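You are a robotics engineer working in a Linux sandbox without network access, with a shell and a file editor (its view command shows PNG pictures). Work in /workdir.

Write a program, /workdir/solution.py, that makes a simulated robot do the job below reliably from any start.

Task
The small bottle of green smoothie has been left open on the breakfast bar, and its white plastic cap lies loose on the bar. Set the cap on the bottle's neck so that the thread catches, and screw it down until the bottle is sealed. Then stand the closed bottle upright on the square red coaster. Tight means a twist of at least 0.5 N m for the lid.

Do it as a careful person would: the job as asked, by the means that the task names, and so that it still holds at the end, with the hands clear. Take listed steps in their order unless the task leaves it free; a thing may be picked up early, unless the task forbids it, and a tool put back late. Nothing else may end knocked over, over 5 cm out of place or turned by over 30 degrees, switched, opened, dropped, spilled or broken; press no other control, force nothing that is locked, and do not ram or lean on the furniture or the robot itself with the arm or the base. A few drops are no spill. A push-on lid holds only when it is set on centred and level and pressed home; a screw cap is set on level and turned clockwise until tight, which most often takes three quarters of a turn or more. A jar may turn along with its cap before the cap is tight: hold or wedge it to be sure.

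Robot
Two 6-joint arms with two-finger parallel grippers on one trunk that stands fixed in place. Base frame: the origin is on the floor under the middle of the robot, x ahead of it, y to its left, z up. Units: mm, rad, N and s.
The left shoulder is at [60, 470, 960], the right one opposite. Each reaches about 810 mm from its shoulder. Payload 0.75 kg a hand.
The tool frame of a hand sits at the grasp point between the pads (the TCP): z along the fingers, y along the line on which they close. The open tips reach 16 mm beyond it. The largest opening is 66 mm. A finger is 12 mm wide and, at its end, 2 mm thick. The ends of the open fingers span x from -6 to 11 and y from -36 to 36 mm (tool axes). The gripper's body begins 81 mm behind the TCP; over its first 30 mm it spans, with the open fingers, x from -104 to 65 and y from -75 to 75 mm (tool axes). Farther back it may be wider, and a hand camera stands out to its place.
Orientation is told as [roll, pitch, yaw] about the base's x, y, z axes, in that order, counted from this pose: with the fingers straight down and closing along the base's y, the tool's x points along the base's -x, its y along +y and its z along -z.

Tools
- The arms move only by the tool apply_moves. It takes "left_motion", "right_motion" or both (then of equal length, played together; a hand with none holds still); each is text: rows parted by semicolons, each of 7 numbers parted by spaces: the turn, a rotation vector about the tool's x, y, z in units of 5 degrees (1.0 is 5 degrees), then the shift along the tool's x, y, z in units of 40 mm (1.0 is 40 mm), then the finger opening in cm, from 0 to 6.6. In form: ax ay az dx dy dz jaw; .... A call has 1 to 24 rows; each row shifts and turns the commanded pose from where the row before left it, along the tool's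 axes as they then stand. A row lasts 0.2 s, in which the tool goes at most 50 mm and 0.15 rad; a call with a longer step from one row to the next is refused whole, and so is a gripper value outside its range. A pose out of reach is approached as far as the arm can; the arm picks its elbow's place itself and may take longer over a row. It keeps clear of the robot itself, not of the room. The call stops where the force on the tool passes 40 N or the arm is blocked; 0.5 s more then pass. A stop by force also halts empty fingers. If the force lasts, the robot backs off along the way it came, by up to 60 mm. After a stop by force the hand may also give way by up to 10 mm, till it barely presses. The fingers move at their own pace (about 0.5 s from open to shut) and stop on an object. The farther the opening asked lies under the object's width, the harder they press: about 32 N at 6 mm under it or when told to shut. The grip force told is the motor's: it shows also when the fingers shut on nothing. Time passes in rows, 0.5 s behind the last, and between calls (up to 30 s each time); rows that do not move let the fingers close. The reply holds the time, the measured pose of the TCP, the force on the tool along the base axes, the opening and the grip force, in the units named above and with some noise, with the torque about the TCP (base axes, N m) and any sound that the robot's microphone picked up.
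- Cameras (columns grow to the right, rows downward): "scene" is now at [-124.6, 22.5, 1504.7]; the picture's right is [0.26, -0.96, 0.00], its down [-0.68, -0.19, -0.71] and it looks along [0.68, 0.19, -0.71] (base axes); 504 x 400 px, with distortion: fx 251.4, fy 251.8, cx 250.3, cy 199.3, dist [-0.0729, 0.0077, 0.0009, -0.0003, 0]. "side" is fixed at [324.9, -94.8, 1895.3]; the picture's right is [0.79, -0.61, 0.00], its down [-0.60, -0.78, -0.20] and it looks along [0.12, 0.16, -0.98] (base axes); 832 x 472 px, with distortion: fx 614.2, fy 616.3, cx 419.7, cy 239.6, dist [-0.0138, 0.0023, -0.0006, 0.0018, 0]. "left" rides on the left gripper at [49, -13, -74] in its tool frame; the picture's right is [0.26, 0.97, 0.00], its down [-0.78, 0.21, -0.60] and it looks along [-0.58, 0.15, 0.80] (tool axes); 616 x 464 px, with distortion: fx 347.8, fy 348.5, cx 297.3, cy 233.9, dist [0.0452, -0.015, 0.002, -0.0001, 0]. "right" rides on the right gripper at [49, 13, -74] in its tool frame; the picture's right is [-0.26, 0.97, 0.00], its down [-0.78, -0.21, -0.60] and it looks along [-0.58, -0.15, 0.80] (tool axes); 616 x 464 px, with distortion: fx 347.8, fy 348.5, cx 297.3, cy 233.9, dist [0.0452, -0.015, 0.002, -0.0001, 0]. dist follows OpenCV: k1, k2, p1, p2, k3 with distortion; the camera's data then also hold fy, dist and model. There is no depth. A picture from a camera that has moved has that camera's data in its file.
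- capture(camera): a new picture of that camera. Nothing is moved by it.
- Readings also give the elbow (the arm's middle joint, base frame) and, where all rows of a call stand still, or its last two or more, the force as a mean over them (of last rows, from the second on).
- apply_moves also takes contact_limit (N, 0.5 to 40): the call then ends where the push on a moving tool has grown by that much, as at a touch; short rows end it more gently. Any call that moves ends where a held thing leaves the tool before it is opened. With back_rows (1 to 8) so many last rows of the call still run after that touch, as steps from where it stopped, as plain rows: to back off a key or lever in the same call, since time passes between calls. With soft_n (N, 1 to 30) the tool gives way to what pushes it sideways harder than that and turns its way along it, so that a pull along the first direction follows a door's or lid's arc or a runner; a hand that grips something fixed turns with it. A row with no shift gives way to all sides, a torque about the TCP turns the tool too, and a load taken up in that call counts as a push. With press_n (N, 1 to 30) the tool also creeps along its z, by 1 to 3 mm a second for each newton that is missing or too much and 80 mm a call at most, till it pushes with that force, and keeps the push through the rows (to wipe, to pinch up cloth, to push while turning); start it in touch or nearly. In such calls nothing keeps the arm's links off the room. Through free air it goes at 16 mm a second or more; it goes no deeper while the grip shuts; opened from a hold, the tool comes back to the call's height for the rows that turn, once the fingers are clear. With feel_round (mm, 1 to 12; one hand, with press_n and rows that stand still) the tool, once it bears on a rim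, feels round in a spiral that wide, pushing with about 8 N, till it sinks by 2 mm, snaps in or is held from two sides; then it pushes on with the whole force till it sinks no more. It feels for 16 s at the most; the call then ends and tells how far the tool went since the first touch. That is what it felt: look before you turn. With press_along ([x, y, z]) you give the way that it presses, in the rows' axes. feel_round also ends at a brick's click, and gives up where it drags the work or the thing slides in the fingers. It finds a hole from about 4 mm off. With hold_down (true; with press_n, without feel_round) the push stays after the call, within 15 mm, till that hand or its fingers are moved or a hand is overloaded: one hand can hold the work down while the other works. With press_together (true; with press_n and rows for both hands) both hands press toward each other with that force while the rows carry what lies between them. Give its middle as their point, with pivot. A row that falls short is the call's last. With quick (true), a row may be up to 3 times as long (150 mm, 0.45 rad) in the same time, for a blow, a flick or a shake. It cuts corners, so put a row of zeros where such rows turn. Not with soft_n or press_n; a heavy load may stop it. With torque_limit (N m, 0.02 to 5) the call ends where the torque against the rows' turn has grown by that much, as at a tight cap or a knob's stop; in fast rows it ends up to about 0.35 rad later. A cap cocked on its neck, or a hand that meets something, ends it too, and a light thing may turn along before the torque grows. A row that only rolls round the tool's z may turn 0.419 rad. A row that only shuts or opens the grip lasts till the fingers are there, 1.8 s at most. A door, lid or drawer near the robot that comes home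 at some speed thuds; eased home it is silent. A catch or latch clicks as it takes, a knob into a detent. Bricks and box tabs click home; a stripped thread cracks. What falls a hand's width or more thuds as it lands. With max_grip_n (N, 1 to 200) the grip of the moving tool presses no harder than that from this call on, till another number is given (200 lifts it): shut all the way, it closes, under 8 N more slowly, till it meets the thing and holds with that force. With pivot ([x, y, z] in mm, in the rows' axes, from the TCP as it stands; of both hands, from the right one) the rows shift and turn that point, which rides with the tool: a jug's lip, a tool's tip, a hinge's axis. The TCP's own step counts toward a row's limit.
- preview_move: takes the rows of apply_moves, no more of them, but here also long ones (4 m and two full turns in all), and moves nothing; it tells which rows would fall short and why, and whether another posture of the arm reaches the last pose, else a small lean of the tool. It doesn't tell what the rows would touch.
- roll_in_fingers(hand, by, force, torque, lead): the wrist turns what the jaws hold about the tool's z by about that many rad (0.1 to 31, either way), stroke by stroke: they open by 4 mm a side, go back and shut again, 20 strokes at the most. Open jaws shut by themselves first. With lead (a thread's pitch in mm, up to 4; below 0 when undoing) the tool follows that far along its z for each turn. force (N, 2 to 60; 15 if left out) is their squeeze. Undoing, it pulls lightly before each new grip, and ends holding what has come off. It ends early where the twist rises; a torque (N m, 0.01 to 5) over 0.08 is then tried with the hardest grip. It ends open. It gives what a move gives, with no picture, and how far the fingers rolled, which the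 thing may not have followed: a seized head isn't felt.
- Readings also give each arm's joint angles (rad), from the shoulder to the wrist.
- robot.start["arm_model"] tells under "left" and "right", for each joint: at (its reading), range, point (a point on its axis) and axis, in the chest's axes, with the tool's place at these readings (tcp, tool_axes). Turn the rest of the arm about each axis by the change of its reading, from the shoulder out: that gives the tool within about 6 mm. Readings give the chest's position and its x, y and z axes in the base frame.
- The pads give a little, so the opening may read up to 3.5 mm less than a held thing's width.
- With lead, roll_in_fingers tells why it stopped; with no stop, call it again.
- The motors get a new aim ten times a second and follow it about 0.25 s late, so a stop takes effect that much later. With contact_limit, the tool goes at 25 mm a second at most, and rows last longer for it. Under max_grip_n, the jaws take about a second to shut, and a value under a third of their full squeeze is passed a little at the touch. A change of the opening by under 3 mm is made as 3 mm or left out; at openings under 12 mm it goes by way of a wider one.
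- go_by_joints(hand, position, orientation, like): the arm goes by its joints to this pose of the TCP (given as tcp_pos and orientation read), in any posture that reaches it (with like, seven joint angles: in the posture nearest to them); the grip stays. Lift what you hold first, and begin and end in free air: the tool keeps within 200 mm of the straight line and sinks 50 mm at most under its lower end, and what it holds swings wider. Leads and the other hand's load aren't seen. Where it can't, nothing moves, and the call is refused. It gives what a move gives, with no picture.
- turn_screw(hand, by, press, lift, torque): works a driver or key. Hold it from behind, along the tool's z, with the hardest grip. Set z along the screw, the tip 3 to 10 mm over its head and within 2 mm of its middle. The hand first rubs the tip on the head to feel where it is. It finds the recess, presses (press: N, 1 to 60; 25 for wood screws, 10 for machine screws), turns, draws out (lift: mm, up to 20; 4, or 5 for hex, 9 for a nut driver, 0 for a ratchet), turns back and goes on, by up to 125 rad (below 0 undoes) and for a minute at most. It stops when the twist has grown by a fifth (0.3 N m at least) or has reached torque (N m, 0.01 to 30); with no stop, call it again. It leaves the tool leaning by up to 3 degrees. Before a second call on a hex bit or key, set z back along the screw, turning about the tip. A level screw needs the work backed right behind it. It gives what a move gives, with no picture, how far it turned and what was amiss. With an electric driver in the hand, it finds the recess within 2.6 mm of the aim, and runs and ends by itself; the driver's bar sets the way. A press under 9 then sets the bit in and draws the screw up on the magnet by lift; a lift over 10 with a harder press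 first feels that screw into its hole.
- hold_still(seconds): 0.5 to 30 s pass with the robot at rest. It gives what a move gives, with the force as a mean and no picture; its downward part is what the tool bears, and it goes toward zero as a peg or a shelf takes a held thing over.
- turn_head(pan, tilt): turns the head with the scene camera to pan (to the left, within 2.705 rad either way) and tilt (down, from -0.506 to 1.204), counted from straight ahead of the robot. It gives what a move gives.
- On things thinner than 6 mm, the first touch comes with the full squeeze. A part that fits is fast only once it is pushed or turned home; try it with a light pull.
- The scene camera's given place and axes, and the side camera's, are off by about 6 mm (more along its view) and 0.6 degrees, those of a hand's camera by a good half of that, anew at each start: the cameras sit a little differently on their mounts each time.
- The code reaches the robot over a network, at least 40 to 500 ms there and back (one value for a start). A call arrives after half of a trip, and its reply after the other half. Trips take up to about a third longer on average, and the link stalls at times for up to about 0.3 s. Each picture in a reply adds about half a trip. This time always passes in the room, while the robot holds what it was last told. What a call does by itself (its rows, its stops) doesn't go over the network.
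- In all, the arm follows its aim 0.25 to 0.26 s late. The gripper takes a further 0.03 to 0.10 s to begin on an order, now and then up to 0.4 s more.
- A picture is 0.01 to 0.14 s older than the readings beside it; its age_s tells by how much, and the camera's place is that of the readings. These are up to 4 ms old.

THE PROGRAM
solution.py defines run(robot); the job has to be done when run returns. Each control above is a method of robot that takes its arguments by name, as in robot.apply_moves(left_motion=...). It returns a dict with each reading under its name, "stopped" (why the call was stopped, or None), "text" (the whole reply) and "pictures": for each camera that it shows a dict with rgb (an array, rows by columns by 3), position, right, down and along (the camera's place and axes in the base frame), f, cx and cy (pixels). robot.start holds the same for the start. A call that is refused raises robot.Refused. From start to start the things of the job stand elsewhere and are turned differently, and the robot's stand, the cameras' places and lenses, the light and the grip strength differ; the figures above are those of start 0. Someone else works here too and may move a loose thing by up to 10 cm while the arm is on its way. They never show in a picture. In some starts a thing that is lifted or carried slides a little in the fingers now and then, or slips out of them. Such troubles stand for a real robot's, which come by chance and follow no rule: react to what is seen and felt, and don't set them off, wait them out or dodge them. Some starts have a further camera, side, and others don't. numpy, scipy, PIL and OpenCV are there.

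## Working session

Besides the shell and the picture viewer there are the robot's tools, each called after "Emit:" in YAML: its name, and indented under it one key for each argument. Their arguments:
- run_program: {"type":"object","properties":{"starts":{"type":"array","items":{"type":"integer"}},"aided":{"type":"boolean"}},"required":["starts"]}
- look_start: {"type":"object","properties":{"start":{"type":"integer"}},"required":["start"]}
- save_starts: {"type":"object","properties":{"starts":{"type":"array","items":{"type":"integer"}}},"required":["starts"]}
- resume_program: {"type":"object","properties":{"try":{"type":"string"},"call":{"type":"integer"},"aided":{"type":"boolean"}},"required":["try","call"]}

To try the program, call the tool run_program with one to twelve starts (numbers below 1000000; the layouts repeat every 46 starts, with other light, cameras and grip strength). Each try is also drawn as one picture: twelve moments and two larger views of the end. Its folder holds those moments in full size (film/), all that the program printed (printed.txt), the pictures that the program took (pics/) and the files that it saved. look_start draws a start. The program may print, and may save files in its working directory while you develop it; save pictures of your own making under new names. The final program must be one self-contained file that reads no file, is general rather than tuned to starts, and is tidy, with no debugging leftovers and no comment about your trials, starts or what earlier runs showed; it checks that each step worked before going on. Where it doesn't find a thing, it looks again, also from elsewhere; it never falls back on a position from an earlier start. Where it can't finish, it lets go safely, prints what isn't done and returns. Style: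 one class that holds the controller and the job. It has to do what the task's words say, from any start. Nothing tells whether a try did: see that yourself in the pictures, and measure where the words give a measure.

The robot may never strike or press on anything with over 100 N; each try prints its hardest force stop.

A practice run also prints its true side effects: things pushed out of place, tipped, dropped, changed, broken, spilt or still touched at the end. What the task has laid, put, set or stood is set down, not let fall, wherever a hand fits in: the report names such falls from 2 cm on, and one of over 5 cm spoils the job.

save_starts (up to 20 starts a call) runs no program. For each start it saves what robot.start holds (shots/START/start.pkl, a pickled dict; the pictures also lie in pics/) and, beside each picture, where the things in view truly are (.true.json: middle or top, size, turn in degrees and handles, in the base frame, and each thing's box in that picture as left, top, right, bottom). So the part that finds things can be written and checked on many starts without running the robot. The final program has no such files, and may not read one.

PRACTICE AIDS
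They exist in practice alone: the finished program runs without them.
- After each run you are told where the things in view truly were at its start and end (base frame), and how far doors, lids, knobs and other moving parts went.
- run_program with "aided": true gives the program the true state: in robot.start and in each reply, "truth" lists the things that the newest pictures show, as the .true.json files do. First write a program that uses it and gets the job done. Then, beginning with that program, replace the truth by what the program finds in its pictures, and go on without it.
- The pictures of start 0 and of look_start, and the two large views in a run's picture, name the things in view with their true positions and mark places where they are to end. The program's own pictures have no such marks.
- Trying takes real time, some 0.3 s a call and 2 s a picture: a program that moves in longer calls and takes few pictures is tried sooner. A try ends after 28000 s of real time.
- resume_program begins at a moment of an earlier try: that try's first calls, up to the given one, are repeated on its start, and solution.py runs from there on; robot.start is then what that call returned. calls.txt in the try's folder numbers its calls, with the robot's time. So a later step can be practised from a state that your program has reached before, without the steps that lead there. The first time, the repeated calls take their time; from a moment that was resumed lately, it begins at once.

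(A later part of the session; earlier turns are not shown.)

```bash
cd /workdir; cat src/40_plan.py src/50_job.py
```

```text
    # ---------------------------------------------------------------- the room round the arms

    def map_bar(self):
        """Maps what stands on the bar: a place is free if some picture shows stone behind it."""
        scene = self.scene
        stone = self.stone(scene)
        inland = self.inland(stone)
        known = np.any([np.zeros_like(scene.hidden)] + [silhouette(scene, self.bulk(name)) for name in self.spots], 0)
        stone |= (sample(known, project(scene, at(GRID, self.bar))) > 0.5) | (inland < 20)
        heights = np.where(inland > 0, TALLEST, 0.0)
        for view, free in [(scene, stone)] + [(view, self.stone(view)) for view in self.views[:8]]:
            free = cv2.erode(free, disc(5))
            for level in np.arange(0, min(TALLEST, view.place[2] - self.bar - 40), VOXEL):
                heights[(self.shadow(view, free, level) > 0) & (heights > level)] = level
        heights = cv2.morphologyEx(heights, cv2.MORPH_OPEN, disc(6))
        self.bare = np.minimum(CELL * ndimage.distance_transform_edt(heights == 0), inland)
        stride = round(VOXEL / CELL)
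        columns = ndimage.maximum_filter(heights, stride)[::stride, ::stride, None]
        free = (np.arange(0, TALLEST + 150, VOXEL) > columns) | (columns == 0)
        self.clearance = VOXEL * ndimage.distance_transform_edt(free)
        self.heights = heights  # DEBUG

    def inland(self, stone):
        """For each cell, how far it lies inside the bar's near and left edges."""
        count, labels = cv2.connectedComponents(stone)
        if count < 2:
            raise RuntimeError("the bar isn't seen")
        top = labels == 1 + np.argmax(np.bincount(labels.ravel())[1:])
        columns, rows = np.flatnonzero(top.any(axis=0)), np.flatnonzero(top.any(axis=1))
        depths = []
        for rim, inward in ((GRID[top.argmax(axis=0)[columns], columns], [1, 0]),
                            (GRID[rows, -1 - top[:, ::-1].argmax(axis=1)[rows]], [0, -1])):
            starts, ends = rim[self.random.integers(len(rim), size=(2, 300))]
            normals = unit((ends - starts)[:, ::-1] * [1, -1])
            normals *= np.sign(normals @ inward)[:, None]
            near = np.abs(dot(rim - starts[:, None], normals[:, None])) < 4
            best = np.argmax(near.sum(axis=1) * (normals @ inward > 0.8))
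            # The rim of the top's slab looks like more of the top from outside.
            outside = max((starts[best] - self.scene.place[:2]) @ normals[best], 0)
            depths.append((GRID - starts[best]) @ normals[best] - outside * SLAB / (self.scene.place[2] - self.bar))
        return np.min(depths, axis=0)

    def shadow(self, view, cells, level):
        """For each cell, what a map holds where the camera looks through it at this level over the bar."""
        scale = (view.place[2] - self.bar) / (view.place[2] - self.bar - level)
        row, column = (view.place[:2] - GRID[0, 0]) / CELL * (1 - scale)
        return cv2.warpAffine(cells, np.array([[scale, 0, column], [0, scale, row]]), cells.shape[::-1],
                              flags=cv2.WARP_INVERSE_MAP | cv2.INTER_NEAREST)

    def balls(self, hand, place, axes):
        """Centres and radii of balls that cover an arm. The fingers and their load come first."""
        arm = self.posture(hand, place, axes)
        finger = FINGER_BALLS + [0, 5 * OPEN, 0, 0]
        balls = np.r_[finger, finger * [1, -1, 1, 1], LOAD_BALLS[self.load[hand]], HAND_BALLS]
        centres = [place[..., None, :] + balls[:, :3] @ np.swapaxes(axes, -1, -2)]
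        for start, end in ((arm.wrist, arm.elbow), (arm.elbow, self.shoulder[hand])):
            centres.append(start[..., None, :] + (end - start)[..., None, :] * np.linspace(0, 0.85, 7)[:, None])
        return np.concatenate(centres, axis=-2), np.r_[balls[:, 3], np.full(14, ARM_RADIUS)]

    def gap(self, hand, points, spots, other=None):
        """How far points lie from the clutter, from things at these spots and from the other arm."""
        index = np.moveaxis((points - [*GRID[0, 0], self.bar]) / VOXEL, -1, 0)
        gap = ndimage.map_coordinates(self.clearance, index, order=1, mode="nearest")
        for name in spots.keys() & BULK.keys():
            radius, height = BULK[name]
            gap = np.minimum(gap, np.hypot(np.maximum(length(points[..., :2] - spots[name]) - radius, 0),
                                           np.maximum(points[..., 2] - self.bar - height, 0)))
        centres, radii = self.balls(OTHER[hand], *(other or self.tool(OTHER[hand])))
        return np.minimum(gap, (cdist(points.reshape(-1, 3), centres) - radii).min(axis=1).reshape(gap.shape))

    def room(self, hand, frame, touch=None, spots=None, other=None):
        """How many mm a frame has to spare from the joints' limits and from all that the arm mustn't meet.

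        The fingers may come near the thing named by `touch`, and near the bar then. `spots` and `other`
        suppose other places for the things and another frame for the other hand.
        """
        spots = self.spots if spots is None else spots
        frame = np.broadcast_arrays(frame[0], frame[1][..., 0])[0], frame[1]
        arm = self.posture(hand, *frame)
        centres, radii = self.balls(hand, *frame)
        tips = 2 * len(FINGER_BALLS) + len(LOAD_BALLS[self.load[hand]])
        untouched = {name: spot for name, spot in spots.items() if name != touch}
        gaps = np.concatenate([self.gap(hand, centres[..., :tips, :], untouched, other),
                               self.gap(hand, centres[..., tips:, :], spots, other)], -1) - radii
        heights = (centres[..., 2] - self.bar - radii)[..., tips if touch else 0:]
        return least([gaps.min(axis=-1) - 8, 2 * heights.min(axis=-1) - 12, arm.slack - 28,
                      150 * (arm.bend - 0.27), 150 * (2.12 - arm.bend),
                      150 * (2.85 - np.abs(arm.twist)), 150 * (2.9 - np.abs(arm.roll))])

    def route(self, hand, places, axes, touch):
        """The best way from the first frame to the second, by way of the others, and the room that it lacks."""
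        first, second = np.triu_indices(len(places), 1)
        ways = between((places[first], axes[first]), (places[second], axes[second]),
                       np.linspace(0, 1, 40 if len(places) == 2 else 18))
        wanted = 20.0
        for end in (0, 1):
            there = self.room(hand, (places[end], axes[end]), touch)
            wanted = np.minimum(wanted, there - 2 + 0.1 * length(ways[0] - places[end]))
        arm = self.posture(hand, *ways)
        flips = np.abs(np.diff([arm.twist, arm.roll])).max(axis=(0, 2)) > 1
        lacks, costs = np.zeros((2, len(places), len(places)))
        lacks[first, second] = np.maximum(wanted - self.room(hand, ways, touch), 0).max(axis=1) + 100 * flips
        spins = length(turn_of(axes[first] @ np.swapaxes(axes[second], -1, -2)))
        costs[first, second] = 40 + length(places[first] - places[second]) + 100 * spins
        before = dijkstra(costs + 20 * lacks + 5 * lacks ** 2, directed=False, indices=0, return_predecessors=True)[1]
        stops = [1]
        while stops[0] != 0:
            stops.insert(0, before[stops[0]])
        return [(places[stop], axes[stop]) for stop in stops[1:]], (lacks + lacks.T)[stops[:-1], stops[1:]].max()

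    def way(self, hand, goal):
        """Frames that lead to a goal clear of everything. A carried bottle stays upright and low over the bar."""
        start = self.tool(hand)
        touch = "bottle" if self.load[hand] == "bottle" else None
        ends = np.array([start[0], goal[0]]), np.array([start[1], goal[1]])
        best = self.route(hand, *ends, touch)
        for scatter in (50, 90, 130):
            if best[1] < 3:
                break
            places, axes = between(start, goal, self.random.uniform(0, 1, 600))
            if touch:
                places += at(self.random.normal(0, scatter, (600, 2)), 0)
                axes = turn(self.random.normal(0, 0.4, (600, 1)) * UP) @ axes
                rooms = np.minimum(self.room(hand, (places, axes), touch), on_map(self.bare, places) - 25)
            else:
                places += self.random.normal([0, 0, scatter / 2], scatter, (600, 3))
                axes = turn(self.random.normal(0, scatter / 250, (600, 3))) @ axes
                rooms = self.room(hand, (places, axes))
            vias = np.argsort(-np.minimum(rooms, 24), kind="stable")[:28]
            best = min(best, self.route(hand, np.r_[ends[0], places[vias]], np.r_[ends[1], axes[vias]], touch),
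                       key=lambda route: route[1])
        self.lack = best[1]  # DEBUG
        if best[1] > 22:
            raise RuntimeError(f"the {hand} hand finds no free way")
        return best[0]

    def travel(self, hand, goal):
        self.move(hand, self.way(hand, goal), 30.0)

    # ---------------------------------------------------------------- choosing hands, spots and frames

    def rest(self, hand):
        """A frame beside the arm's base, out of the way and out of the head's view."""
        return self.shoulder[hand] + [160, 70 * np.sign(self.shoulder[hand][1]), 200], FINGERS_DOWN

    def vantage(self, hand, target, name=None, lean=0.3, swing=0.0, roll=0.0):
        """A frame above the things from which a hand's camera sees a point, near these wishes."""
        swings, leans = self.random.normal(0, 0.4, 2000), self.random.uniform(0, 1.1, 2000)
        ahead, distances = self.random.uniform(0.3, 0.8, 2000), self.random.uniform(170, 520, (2000, 1))
        axes = axes_of(self.bearing(hand, target) + swing + swings, leans, roll)
        sights = distances * (axes[..., 2] * np.cos(ahead)[:, None] - axes[..., 0] * np.sin(ahead)[:, None])
        places = target - sights - axes @ CAMERA_PLACE
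        others = {other: spot for other, spot in self.spots.items() if other != name}
        clear = self.gap(hand, target - sights[:, None] * np.linspace(0.25, 0.9, 8)[:, None], others).min(axis=1)
        rooms = least([self.room(hand, (places, axes)), places[:, 2] - self.bar - 165, np.full(2000, 24)])
        best = np.argmax(rooms + 0.5 * np.minimum(clear, 25) - 0.04 * distances[:, 0]
                         - 12 * np.abs(leans - lean) - 8 * np.abs(swings))
        if rooms[best] < 0:
            raise RuntimeError(f"the {hand} hand finds no place to look from")
        return places[best], axes[best]

    @staticmethod
    def side_frame(spot, foot, heading, back=0.0, lean=SIDE_LEAN):
        """The frame that holds the bottle from the side, or stands back from it."""
        way = np.stack([np.cos(heading), np.sin(heading)], -1)
        return at(spot - back * way, foot + SIDE_HEIGHT), axes_of(heading, lean)

    @staticmethod
    def cap_frame(spot, foot, heading, lean):
        """The frame that pinches the cap, with the fingertips just over its lower rim."""
        axes = axes_of(heading, lean)
        return at(spot, foot + 3.5 + 6 * np.cos(lean) + 7 * np.sin(lean)) - axes @ PINCH, axes

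    def side_room(self, hand, spot):
        """For each heading, the room that a hand has to come up to the bottle at a spot and lift it."""
        return least([self.room(hand, self.side_frame(spot, self.bar + rise, HEADINGS, back), "bottle",
                                {**self.spots, "bottle": spot}, self.rest(OTHER[hand]))
                      for back, rise in ((0, 0), (0, LIFT), (40, 0), (80, 0))])

    def carry_plan(self, hand, spot):
        """The best headings for a hand to take the bottle and to stand it at a spot."""
        sides = [np.sign(self.posture(hand, *self.side_frame(place, self.bar, HEADINGS)).twist)
                 for place in (self.spots["bottle"], spot)]
        take, put = self.side_room(hand, self.spots["bottle"]), self.side_room(hand, spot)
        if self.holder == hand:
            fingers = self.tool(hand)[1][:, 2]
            take = np.where(np.abs(HEADINGS - np.arctan2(fingers[1], fingers[0])) < 0.07, 30, -999)
        rooms = least(np.broadcast_arrays(take[:, None], put, 30)) - 999 * (sides[0][:, None] != sides[1])
        first, second = np.unravel_index(np.argmax(rooms - np.abs(HEADINGS[:, None] - HEADINGS)), rooms.shape)
        return SimpleNamespace(room=rooms[first, second], hand=hand, take=HEADINGS[first], put=HEADINGS[second])

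    def cap_plan(self, hand, spot):
        """The best lean and headings for a hand to take the cap and to set it on a bottle at a spot."""
        leans = np.radians(np.arange(0, 51, 5))[:, None]
        spots = {**self.spots, "bottle": spot}
        rooms = []
        for name, foot in (("cap", self.bar), ("bottle", self.bar + CAP_SEAT)):
            frames = [self.cap_frame(spots[name], foot + rise, HEADINGS, leans) for rise in (0, 40)]
            room = least([self.room(hand, frame, name, spots, self.rest(OTHER[hand])) for frame in frames])
            rooms.append(least([room, 0 * room + 30]) - 5 * np.abs(HEADINGS - self.bearing(hand, spots[name])))
        by_lean = least([room.max(axis=1) for room in rooms]) - 15 * np.abs(leans[:, 0] - 0.3)
        best = np.argmax(by_lean)
        return SimpleNamespace(room=by_lean[best], hand=hand, lean=leans[best, 0],
                               take=HEADINGS[np.argmax(rooms[0][best])], put=HEADINGS[np.argmax(rooms[1][best])])

    def turn_plan(self, hand, spot):
        """The best headings for one hand's strokes on the cap and for the other hand's hold."""
        best = SimpleNamespace(room=-999)
        frames = [self.cap_frame(spot, self.bar + CAP_SEAT + rise, HEADINGS, 0.0) for rise in (0, 24)]
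        if self.posture(hand, *frames[0]).slack.max() < 30:
            return best
        holds = self.side_room(OTHER[hand], spot)
        for index in np.argsort(-holds)[:6:2]:
            hold = self.side_frame(spot, self.bar, HEADINGS[index])
            rooms = least([self.room(hand, frame, "bottle", {**self.spots, "bottle": spot}, hold) for frame in frames])
            rooms = ndimage.minimum_filter1d(rooms, round(STROKE / np.diff(HEADINGS)[0]) + 1, mode="wrap")
            room = least([rooms.max(), holds[index], 30])
            if room > best.room:
                best = SimpleNamespace(room=room, hand=hand, hold=HEADINGS[index],
                                       start=HEADINGS[np.argmax(rooms)] + STROKE / 2)
        return best

    @staticmethod
    def best_plan(planner, spot):
        return max((planner(hand, spot) for hand in HANDS), key=lambda plan: plan.room)

    def work_spot(self):
        """Where the bottle should stand for what is to be done next, or None if it stands well."""
        here = self.spots["bottle"]
        planners = [self.turn_plan] if self.capped else [self.turn_plan, self.cap_plan]
        if all(self.best_plan(planner, here).room > 0 for planner in planners):
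            return None
        spots = GRID[::6, ::6].reshape(-1, 2)
        spots = spots[(on_map(self.bare, spots) > 42) & (length(spots - self.spots["coaster"]) > 105)]
        spots = spots[length(spots - self.spots.get("cap", np.inf)) > 85]
        reach = np.min([length(spots - self.shoulder[hand][:2]) for hand in HANDS], axis=0)
        both = np.max([length(spots - self.shoulder[hand][:2]) for hand in HANDS], axis=0) < 740
        choices = [(spots[both & (reach < 480)], planners)]
        if not self.capped:
            choices.append((spots[both & (reach < 620)], [self.cap_plan]))
        for spots, planners in choices:
            if planners == [self.cap_plan] and self.best_plan(self.cap_plan, here).room > 0:
                return None
            best, best_room = None, 0.0
            for spot in self.random.permutation(spots)[:80]:
                rooms = [on_map(self.bare, spot) - 32]
                for planner in [*planners, self.carry_plan]:
                    if least(rooms) > best_room:
                        rooms.append(self.best_plan(planner, spot).room)
                if least(rooms) > best_room:
                    best, best_room = spot, least(rooms)
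            if best is not None:
                return best
        raise RuntimeError("there is no spot at which the hands can work on the bottle")

    # ---------------------------------------------------------------- looking round

    def make_way(self):
        """Draws the hands back from the bar and aside, and turns the head to the bar."""
        for hand in HANDS:
            place, axes = self.tool(hand)
            rest = self.rest(hand)
            self.move(hand, [(np.r_[rest[0][0], place[1:]], axes), rest], 30.0)
        self.state = self.robot.turn_head(pan=0.0, tilt=0.75)

    def park(self, hand):
        if length(self.tool(hand)[0] - self.rest(hand)[0]) > 40:
            self.travel(hand, self.rest(hand))

    def note_things(self, view):
        """Notes the things that a view shows and that aren't found yet."""
        for name in ("coaster", "bottle", "cap"):
            if name not in self.spots and not (name == "cap" and self.capped):
                spot = self.find(view, name)
                if spot is not None:
                    self.spots[name] = spot
            if name == "bottle" and name in self.spots and not self.capped:
                seat = self.foot("bottle") + CAP_SEAT
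                self.capped = self.find(view, "cap", seat, self.spots["bottle"], 15.0) is not None

    def survey(self):
        """Finds the things anew, with the head and, if need be, with the hands."""
        for hand in HANDS:
            self.park(hand)
        self.scene = self.look("scene")
        self.spots, self.capped = {}, False
        self.note_things(self.scene)
        self.map_bar()
        if not self.views:
            self.calibrate()

    def calibrate(self):
        """Lets each hand look at the bar in several postures, and moves the head's view into their frame."""
        middle = np.mean([*self.spots.values(), [480.0, 0.0]], axis=0)
        for hand in HANDS:
            side = np.sign(self.shoulder[hand][1])
            for lean, swing, roll in ((0.1, 0, 0), (0.2, 0, 0.6), (0.2, 0, -0.6), (0.7, 0.5 * side, 0)):
                self.travel(hand, self.vantage(hand, at(middle, self.bar), None, lean, swing, roll))
                self.look(hand)
            self.park(hand)
        shifts = [spot - self.spots[name] for view in self.views for name in self.spots
                  for spot in [self.find(view, name, near=self.spots[name], within=35.0)] if spot is not None]
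        if shifts:
            self.scene_shift += at(np.median(shifts, axis=0), 0.0)
        self.survey()
```

```bash
cd /workdir; cat dev.py lib.py fake.py rl.py tab2.py mont.py t5.py t7.py t8.py t9.py build.sh
```

```text
import pickle,time
np.set_printoptions(precision=1,suppress=True,linewidth=190)
def map_picture(j):
    im=cv2.applyColorMap((255*np.sqrt(j.heights/300)).astype(np.uint8),cv2.COLORMAP_JET); im[j.heights==0]=0
    flat=sample(j.scene.rgb,project(j.scene,at(GRID,j.bar)))[...,::-1].astype(np.uint8)
    im=np.where(j.heights[...,None]>0,im//2+flat//2,flat); im[(j.bare>40)&(j.bare<44)]=(0,255,0); im[(j.bare>0)&(j.bare<3)]=(255,255,255)
    im=np.ascontiguousarray(im)
    for n,p in j.spots.items(): cv2.circle(im,tuple(((p-GRID[0,0])/CELL)[::-1].astype(int)),4,(255,0,255),-1)
    return np.ascontiguousarray(im[::-1,::-1])
class Dev(CapJob):
    def __init__(s,robot): s.log=[]; s.nd=0; s.depth=0; super().__init__(robot)
    def make_view(s,camera,picture):
        s.log.append(dict(cam=camera,pic=picture,read={k:v for k,v in s.state.items() if k not in('pictures','text')},load=dict(s.load)))
        return super().make_view(camera,picture)
    def save(s):
        pickle.dump((s.robot.start,s.log),open('log.pkl','wb')); pickle.dump((s.flaws,s.bar,s.command,s.jaw),open('cal.pkl','wb'))
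    def rep(s,h,tag=''):
        p,R=s.tool(h); st=s.state
        print('%5.1f'%st['time_s'],tag,h,p,'F',st[h+'_contact_force'],'M',st[h+'_moment'],'open',st[h+'_opening'],st[h+'_gripper_force'],st['stopped'] or '')
    def travel(s,h,goal):
        super().travel(h,goal); s.rep(h,'travel lack %.0f err %s'%(s.lack,s.tool(h)[0]-goal[0]))
    def map_bar(s):
        super().map_bar(); s.nd+=1; cv2.imwrite('d%02d_map.png'%s.nd,map_picture(s)); print('spots',s.spots,'capped',s.capped,'shift',s.scene_shift,'bar %.1f'%s.bar)
import glob,pickle,sys,time
src=''.join(open(f).read() for f in sorted(glob.glob('/workdir/src/*.py')))
exec(compile(src,'merged','exec'))
np.set_printoptions(precision=2,suppress=True,linewidth=190)
class Fake:
    Refused=Exception
    def __init__(s,n): s.start=pickle.load(open(f'/workdir/shots/{n}/start.pkl','rb'))
# kinematic stand-in for the robot, to catch code errors offline
from lib import *
exec(open('/workdir/dev.py').read())
class Sim:
    Refused=ValueError
    def __init__(s,start,pics): s.start=start; s.st=dict(start); s.pics=pics; s.calls=0
    def apply_moves(s,**k):
        s.calls+=1
        for h in HANDS:
            if h+'_motion' in k:
                p=np.array(s.st[h+'_tcp_pos'],float); R=Rotation.from_euler('xyz',s.st[h+'_orientation']).as_matrix()@FINGERS_DOWN
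                for row in k[h+'_motion'].split(';'):
                    r=np.array(row.split(),float); p=p+R@r[3:6]*40; R=R@turn(r[:3]*np.radians(5))
                s.st={**s.st,h+'_tcp_pos':p,h+'_orientation':Rotation.from_matrix(R@FINGERS_DOWN).as_euler('xyz')}
        return s.st
    def turn_head(s,**k): return s.st
    def capture(s,camera): return {'pictures':{camera:s.pics[camera]}}
from fake import *
from mont import mont
from tab2 import things
def replay(run,learn=True,upto=None):
    st,L=pickle.load(open(f'/workdir/runs/{run}/log.pkl','rb'))
    j=Dev(Sim(st,None)); V=[]
    if not learn: j.flaws,j.bar,_,_=pickle.load(open(f'/workdir/runs/{run}/cal.pkl','rb'))
    for l in L[:upto]:
        j.state=l['read']; j.load=l['load']; v=j.make_view(l['cam'],l['pic']); v.state=l['read']; v.truth=l.get('truth'); V.append(v)
        if learn and l['cam'] in HANDS: j.learn_from(v)
    return j,V
def crop(v,pts,size=200,pad=1.6,shade=None,dbg=None):
    px=project(v,pts); c=(px.max(0)+px.min(0))/2; s=pad*np.ptp(px,axis=0).max(); k=size/s
    M=np.array([[k,0,size/2-k*c[0]],[0,k,size/2-k*c[1]]])
    src=v.rgb[...,::-1] if shade is None else np.dstack([shade*255]*3)
    im=cv2.warpAffine(src.astype(np.uint8),M,(size,size),flags=cv2.INTER_CUBIC)
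    if dbg is not None:
        cv2.polylines(im,[cv2.convexHull(np.round((dbg[1]@M[:,:2].T+M[:,2])*16).astype(np.int32))],True,(255,0,255),1,shift=4)
        for p in dbg[0]: cv2.circle(im,tuple(np.round(p@M[:,:2].T+M[:,2]).astype(int)),1,(0,0,255),-1)
    return im
import pickle,json,glob,os
def things(i):
    th={}
    for f in glob.glob(f'/workdir/shots/{i}/pics/*.true.json'):
        for t in json.load(open(f))['things']: th[t['name']]=t
    return th
if __name__=='__main__':
  for i in sorted(int(d) for d in os.listdir('shots')):
    s=pickle.load(open(f'shots/{i}/start.pkl','rb')); th=things(i)
    g=lambda n:tuple(int(v) for v in th[n]['centre'][:2]) if n in th else None
    print(i,'cap',g('lid'),'bot',g('smoothie bottle'),'coa',g('coaster'),'lab',g('date labeler'),'spr',g('spray bottle'),'L',[int(v) for v in s['left_tcp_pos']],'R',[int(v) for v in s['right_tcp_pos']])
  print(s['arm_model']); print(s.keys()); print(sorted(set(k for i in range(30) for k in things(i))))
import sys,cv2,numpy as np
def mont(files,out,cols=3,w=None,labels=True):
    ims=[]
    for f in files:
        im=cv2.imread(f) if isinstance(f,str) else f
        if w: im=cv2.resize(im,(w,int(im.shape[0]*w/im.shape[1])),interpolation=cv2.INTER_AREA if w<im.shape[1] else cv2.INTER_CUBIC)
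        if labels and isinstance(f,str):
            im=im.copy(); cv2.putText(im,f[-38:],(3,12),0,0.42,(0,255,255),1)
        ims.append(im)
    H=max(i.shape[0] for i in ims);W=max(i.shape[1] for i in ims)
    rows=(len(ims)+cols-1)//cols
    M=np.zeros((rows*H,cols*W,3),np.uint8)
    for k,i in enumerate(ims):
        M[k//cols*H:k//cols*H+i.shape[0],k%cols*W:k%cols*W+i.shape[1]]=i
    cv2.imwrite(out,M)
if __name__=='__main__':
    mont(sys.argv[4:],sys.argv[1],int(sys.argv[2]),int(sys.argv[3]) or None)
from lib import *
from mont import mont
import json
from tab2 import things
names={'cap':'lid','bottle':'smoothie bottle','coaster':'coaster'}
for n in range(0,30):
    F=Fake(n); j=CapJob(F); th=things(n)
    for c in ('scene','left','right'):
        v=j.make_view(c,F.start['pictures'][c]); s=f'{n:2d} {c:5s}'
        for k,nm in names.items():
            t=np.array(th[nm]['centre'][:2]) if nm in th else np.zeros(2)
            S=j.sightings(v,k,915.)
            s+=' | '+k+' '+' '.join(('*' if length(q.spot-t)<(25 if c=='scene' else 50) else '')+'%.2f/%.2f'%(q.contrast,q.share)+('(%d)'%length(q.spot-t) if i==0 else '') for i,q in enumerate(S[:3]))
        print(s)
from fake import *
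import os; os.chdir('tmp')
F=Fake(9); j=Dev(Sim(F.start,F.start['pictures'])); j.learn_from=lambda v:None; j.views=[]
t=time.time(); j.make_way(); 
j.scene=j.look('scene'); j.note_things(j.scene); j.map_bar(); print(time.time()-t)
j.survey=lambda:None; j.calibrate(); print(time.time()-t)
w=j.work_spot(); print(w,time.time()-t)
for p in (j.carry_plan,j.cap_plan,j.turn_plan): print(j.best_plan(p,w))
from rl import *
ims=[[],[],[],[]]
for n in (0,3,6,7,11,12,21,23):
    j,V=replay(f'013_start{n}',False,1); v=V[0]; th=things(n)
    b=solid([(0,28),(148,28)],np.r_[th['smoothie bottle']['centre'][:2],915]); c=square(np.r_[th['coaster']['centre'][:2],921],0)
    ims[0].append(crop(v,b,230,1.2)); ims[1].append(crop(v,b,230,1.2,j.shade(v,'bottle'),j.sightings(v,'bottle',915.)[0].dbg)); ims[2].append(crop(v,c,230)); ims[3].append(crop(v,c,230,shade=j.shade(v,'coaster')))
    print(n,sample(v.rgb,project(v,c.mean(0)[None,None])),sample(v.rgb,project(v,np.r_[th['smoothie bottle']['centre'][:2],1015][None,None])))
mont(sum(ims,[]),'tmp/m2.png',8)
from rl import *
ims=[];ims2=[]
for n in (0,3,6,7,11,12,21,23):
    j,V=replay(f'013_start{n}',False); v=V[0]; th=things(n)
    j.spots={k:np.array(th[m]['centre'][:2]) for k,m in {'cap':'lid','bottle':'smoothie bottle','coaster':'coaster'}.items()}
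    v.place[:2]+=j.spots['cap']-j.find(v,'cap')
    f=sample(v.rgb,project(v,at(GRID,j.bar)))[...,::-1].astype(np.uint8); f[j.stone(v)>0,1]=150; ims.append(f[::-1,::-1][60:,100:])
    j.scene=v; j.views=V[1:9]; CapJob.map_bar(j); ims2.append(map_picture(j)[60:,100:])
    I=j.inland(j.stone(v)); c=j.spots['cap']; print(n,on_map(I,c-[120,0])-40,on_map(I,c+[0,65])-40)
mont(ims+ims2,'tmp/m.png',4)
#!/bin/bash
cd /workdir; cat src/*.py $1 > solution.py; python3 -m py_compile solution.py
```

View /workdir/start0/pics/000_scene.png

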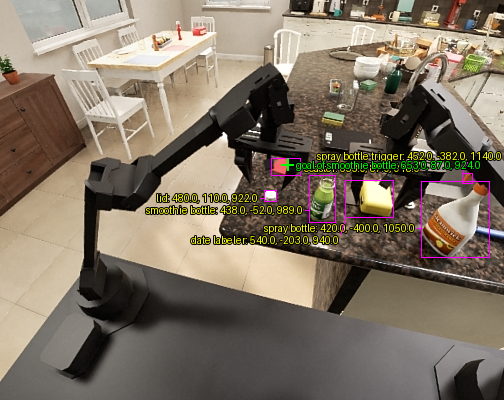

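```bash
cd /workdir; python3 tab2.py | head -32 | cut -c1-200; cat exp.py; ls runs; ls runs/013_start0; ls runs/013_start0/pics; python3 t8.py
```

```text
0 cap (480, 110) bot (438, -52) coa (653, 87) lab (540, -203) spr (420, -400) L [273, 97, 1169] R [262, -124, 1169]
1 cap (430, 160) bot (533, 102) coa (564, 6) lab (490, -153) spr (370, -350) L [306, 179, 1170] R [300, -470, 1158]
2 cap (430, 60) bot (529, -86) coa (596, 26) lab (490, -253) spr (370, -450) L [300, 470, 1167] R [263, -121, 1169]
3 cap (430, -40) bot (555, -140) coa (666, -84) lab (490, -353) spr (370, -550) L [301, 469, 1166] R [280, -217, 1170]
4 cap (480, 110) bot (464, -26) coa (671, 109) lab (540, -203) spr (420, -400) L [303, 183, 1169] R [300, -470, 1158]
5 cap (480, 210) bot (467, 99) coa (611, 199) lab None spr (420, -300) L [306, 284, 1170] R [300, -470, 1158]
6 cap (530, 60) bot (520, -80) coa (691, -72) lab (590, -253) spr (470, -450) L [300, 469, 1165] R [265, -115, 1169]
7 cap (430, 160) bot (384, 19) coa (602, -3) lab (490, -153) spr (370, -350) L [267, 113, 1169] R [300, -470, 1158]
8 cap (430, -40) bot (475, -224) coa (683, -151) lab (490, -353) spr (370, -550) L [300, 470, 1168] R [284, -212, 1170]
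9 cap None bot (466, -125) coa (593, 43) lab None spr (370, -450) L [300, 470, 1169] R [236, -675, 1165]
10 cap (430, 60) bot (431, -86) coa (595, 81) lab (490, -253) spr (370, -450) L [262, 124, 1169] R [272, -102, 1168]
11 cap (430, 210) bot (397, 20) coa (549, 58) lab (490, -103) spr (370, -300) L [306, 177, 1170] R [300, -470, 1158]
12 cap (480, 160) bot (543, 77) coa (667, -37) lab (540, -153) spr (420, -350) L [309, 173, 1169] R [275, -90, 1168]
13 cap (430, 210) bot (454, 82) coa (621, 63) lab None spr (370, -300) L [274, 224, 1194] R [300, -469, 1158]
14 cap (430, 160) bot (496, -23) coa (531, 125) lab (490, -153) spr (370, -350) L [296, 194, 1170] R [300, -470, 1158]
15 cap (430, 160) bot (445, -35) coa (618, 50) lab (490, -153) spr (370, -350) L [270, 106, 1169] R [270, -105, 1169]
16 cap (430, 60) bot (425, -64) coa (615, 100) lab (490, -253) spr (370, -450) L [270, 107, 1169] R [257, -135, 1170]
17 cap (430, 160) bot (409, 30) coa (572, 176) lab (490, -153) spr (370, -350) L [306, 177, 1169] R [300, -470, 1158]
18 cap (480, 110) bot (441, 28) coa (618, 10) lab (540, -203) spr (420, -400) L [255, 138, 1170] R [300, -469, 1158]
19 cap (430, 210) bot (412, 74) coa (546, 119) lab None spr (370, -300) L [274, 224, 1170] R [301, -470, 1158]
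20 cap (430, 60) bot (411, -59) coa (578, 31) lab (490, -253) spr (370, -450) L [300, 470, 1165] R [264, -118, 1170]
21 cap (430, 210) bot (446, 106) coa (599, 235) lab None spr (370, -300) L [282, 213, 1170] R [300, -470, 1158]
22 cap (480, 110) bot (438, 36) coa (591, 1) lab (540, -203) spr (420, -400) L [267, 112, 1169] R [300, -470, 1158]
23 cap (430, 60) bot (422, -10) coa (582, -5) lab (490, -253) spr (370, -450) L [267, 113, 1169] R [274, -93, 1169]
24 cap (430, 210) bot (511, 82) coa (526, 276) lab None spr (370, -300) L [306, 285, 1170] R [300, -470, 1158]
25 cap (430, 110) bot (528, -65) coa (579, 60) lab (490, -203) spr (370, -400) L [300, 470, 1167] R [265, -115, 1169]
26 cap (430, -40) bot (477, -129) coa (635, -114) lab (490, -353) spr (370, -550) L [300, 469, 1166] R [293, -198, 1170]
27 cap (430, 160) bot (417, 81) coa (611, 13) lab (490, -153) spr (370, -350) L [307, 177, 1170] R [300, -469, 1158]
28 cap (430, 60) bot (430, -88) coa (535, 25) lab (490, -253) spr (370, -450) L [274, 96, 1169] R [259, -128, 1169]
29 cap (430, 60) bot (418, -27) coa (607, -50) lab (490, -253) spr (370, -450) L [265, 118, 1169] R [256, -134, 1170]
{'left': {'at': [1.04144, 0.29409, 0.0, 0.79238, 0.00244, 2.0663, 1.04022], 'range': [[-3.05433, 3.05433], [-1.81514, 1.22173], [0.0, 0.0], [0.03491, 3.10669], [-3.05433, 3.05433], [-1.8326, 2.19911],
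dict_keys(['stopped', 'text', 'time_s', 'left_tcp_pos', 'left_orientation', 'left_contact_force', 'left_moment', 'left_opening', 'left_gripper_force', 'left_joint angles', 'left_elbow', 'right_tcp_pos
def run(robot):
    j=Dev(robot)
    try:
        j.make_way(); j.survey()
        for h in HANDS: print(h,np.degrees(j.flaws[h][:6]),j.flaws[h][6:12],np.degrees(j.flaws[h][12:]))
    finally: j.save()
003_start0
004_start0
005_start0
006_start0
007_start0
008_start0
009_start0
010_start0
011_start0
012_start0
012_start2
012_start3
013_start0
013_start11
013_start12
013_start21
013_start23
013_start3
013_start6
013_start7
cal.pkl
calls.txt
d01_map.png
d02_map.png
film
film.png
log.pkl
pics
printed.txt
solution.py
000_left.json
000_left.png
000_right.json
000_right.png
000_scene.json
000_scene.png
000_side.json
000_side.png
005_scene.json
005_scene.png
008_left.json
008_left.png
010_left.json
010_left.png
013_left.json
013_left.png
015_left.json
015_left.png
019_right.json
019_right.png
022_right.json
022_right.png
024_right.json
024_right.png
027_right.json
027_right.png
030_scene.json
030_scene.png
0 [[[245.  96. 102.]]] [[[187.  200.5 109.7]]]
3 [[[219.4  72.1  75.1]]] [[[114.1 131.   54.1]]]
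6 [[[209.1  81.1  80. ]]] [[[ 98.9 117.8  41.8]]]
7 [[[218.5  87.   95.2]]] [[[110.8 129.1  72. ]]]
11 [[[222.1  79.8  86. ]]] [[[170.  187.3  97. ]]]
12 [[[239.1  87.7  91.7]]] [[[186.3 195.3 103.6]]]
21 [[[225.  80.  87.]]] [[[143.4 161.   72.6]]]
23 [[[177.3 171.   99.9]]] [[[126.5 145.6  57.7]]]
```

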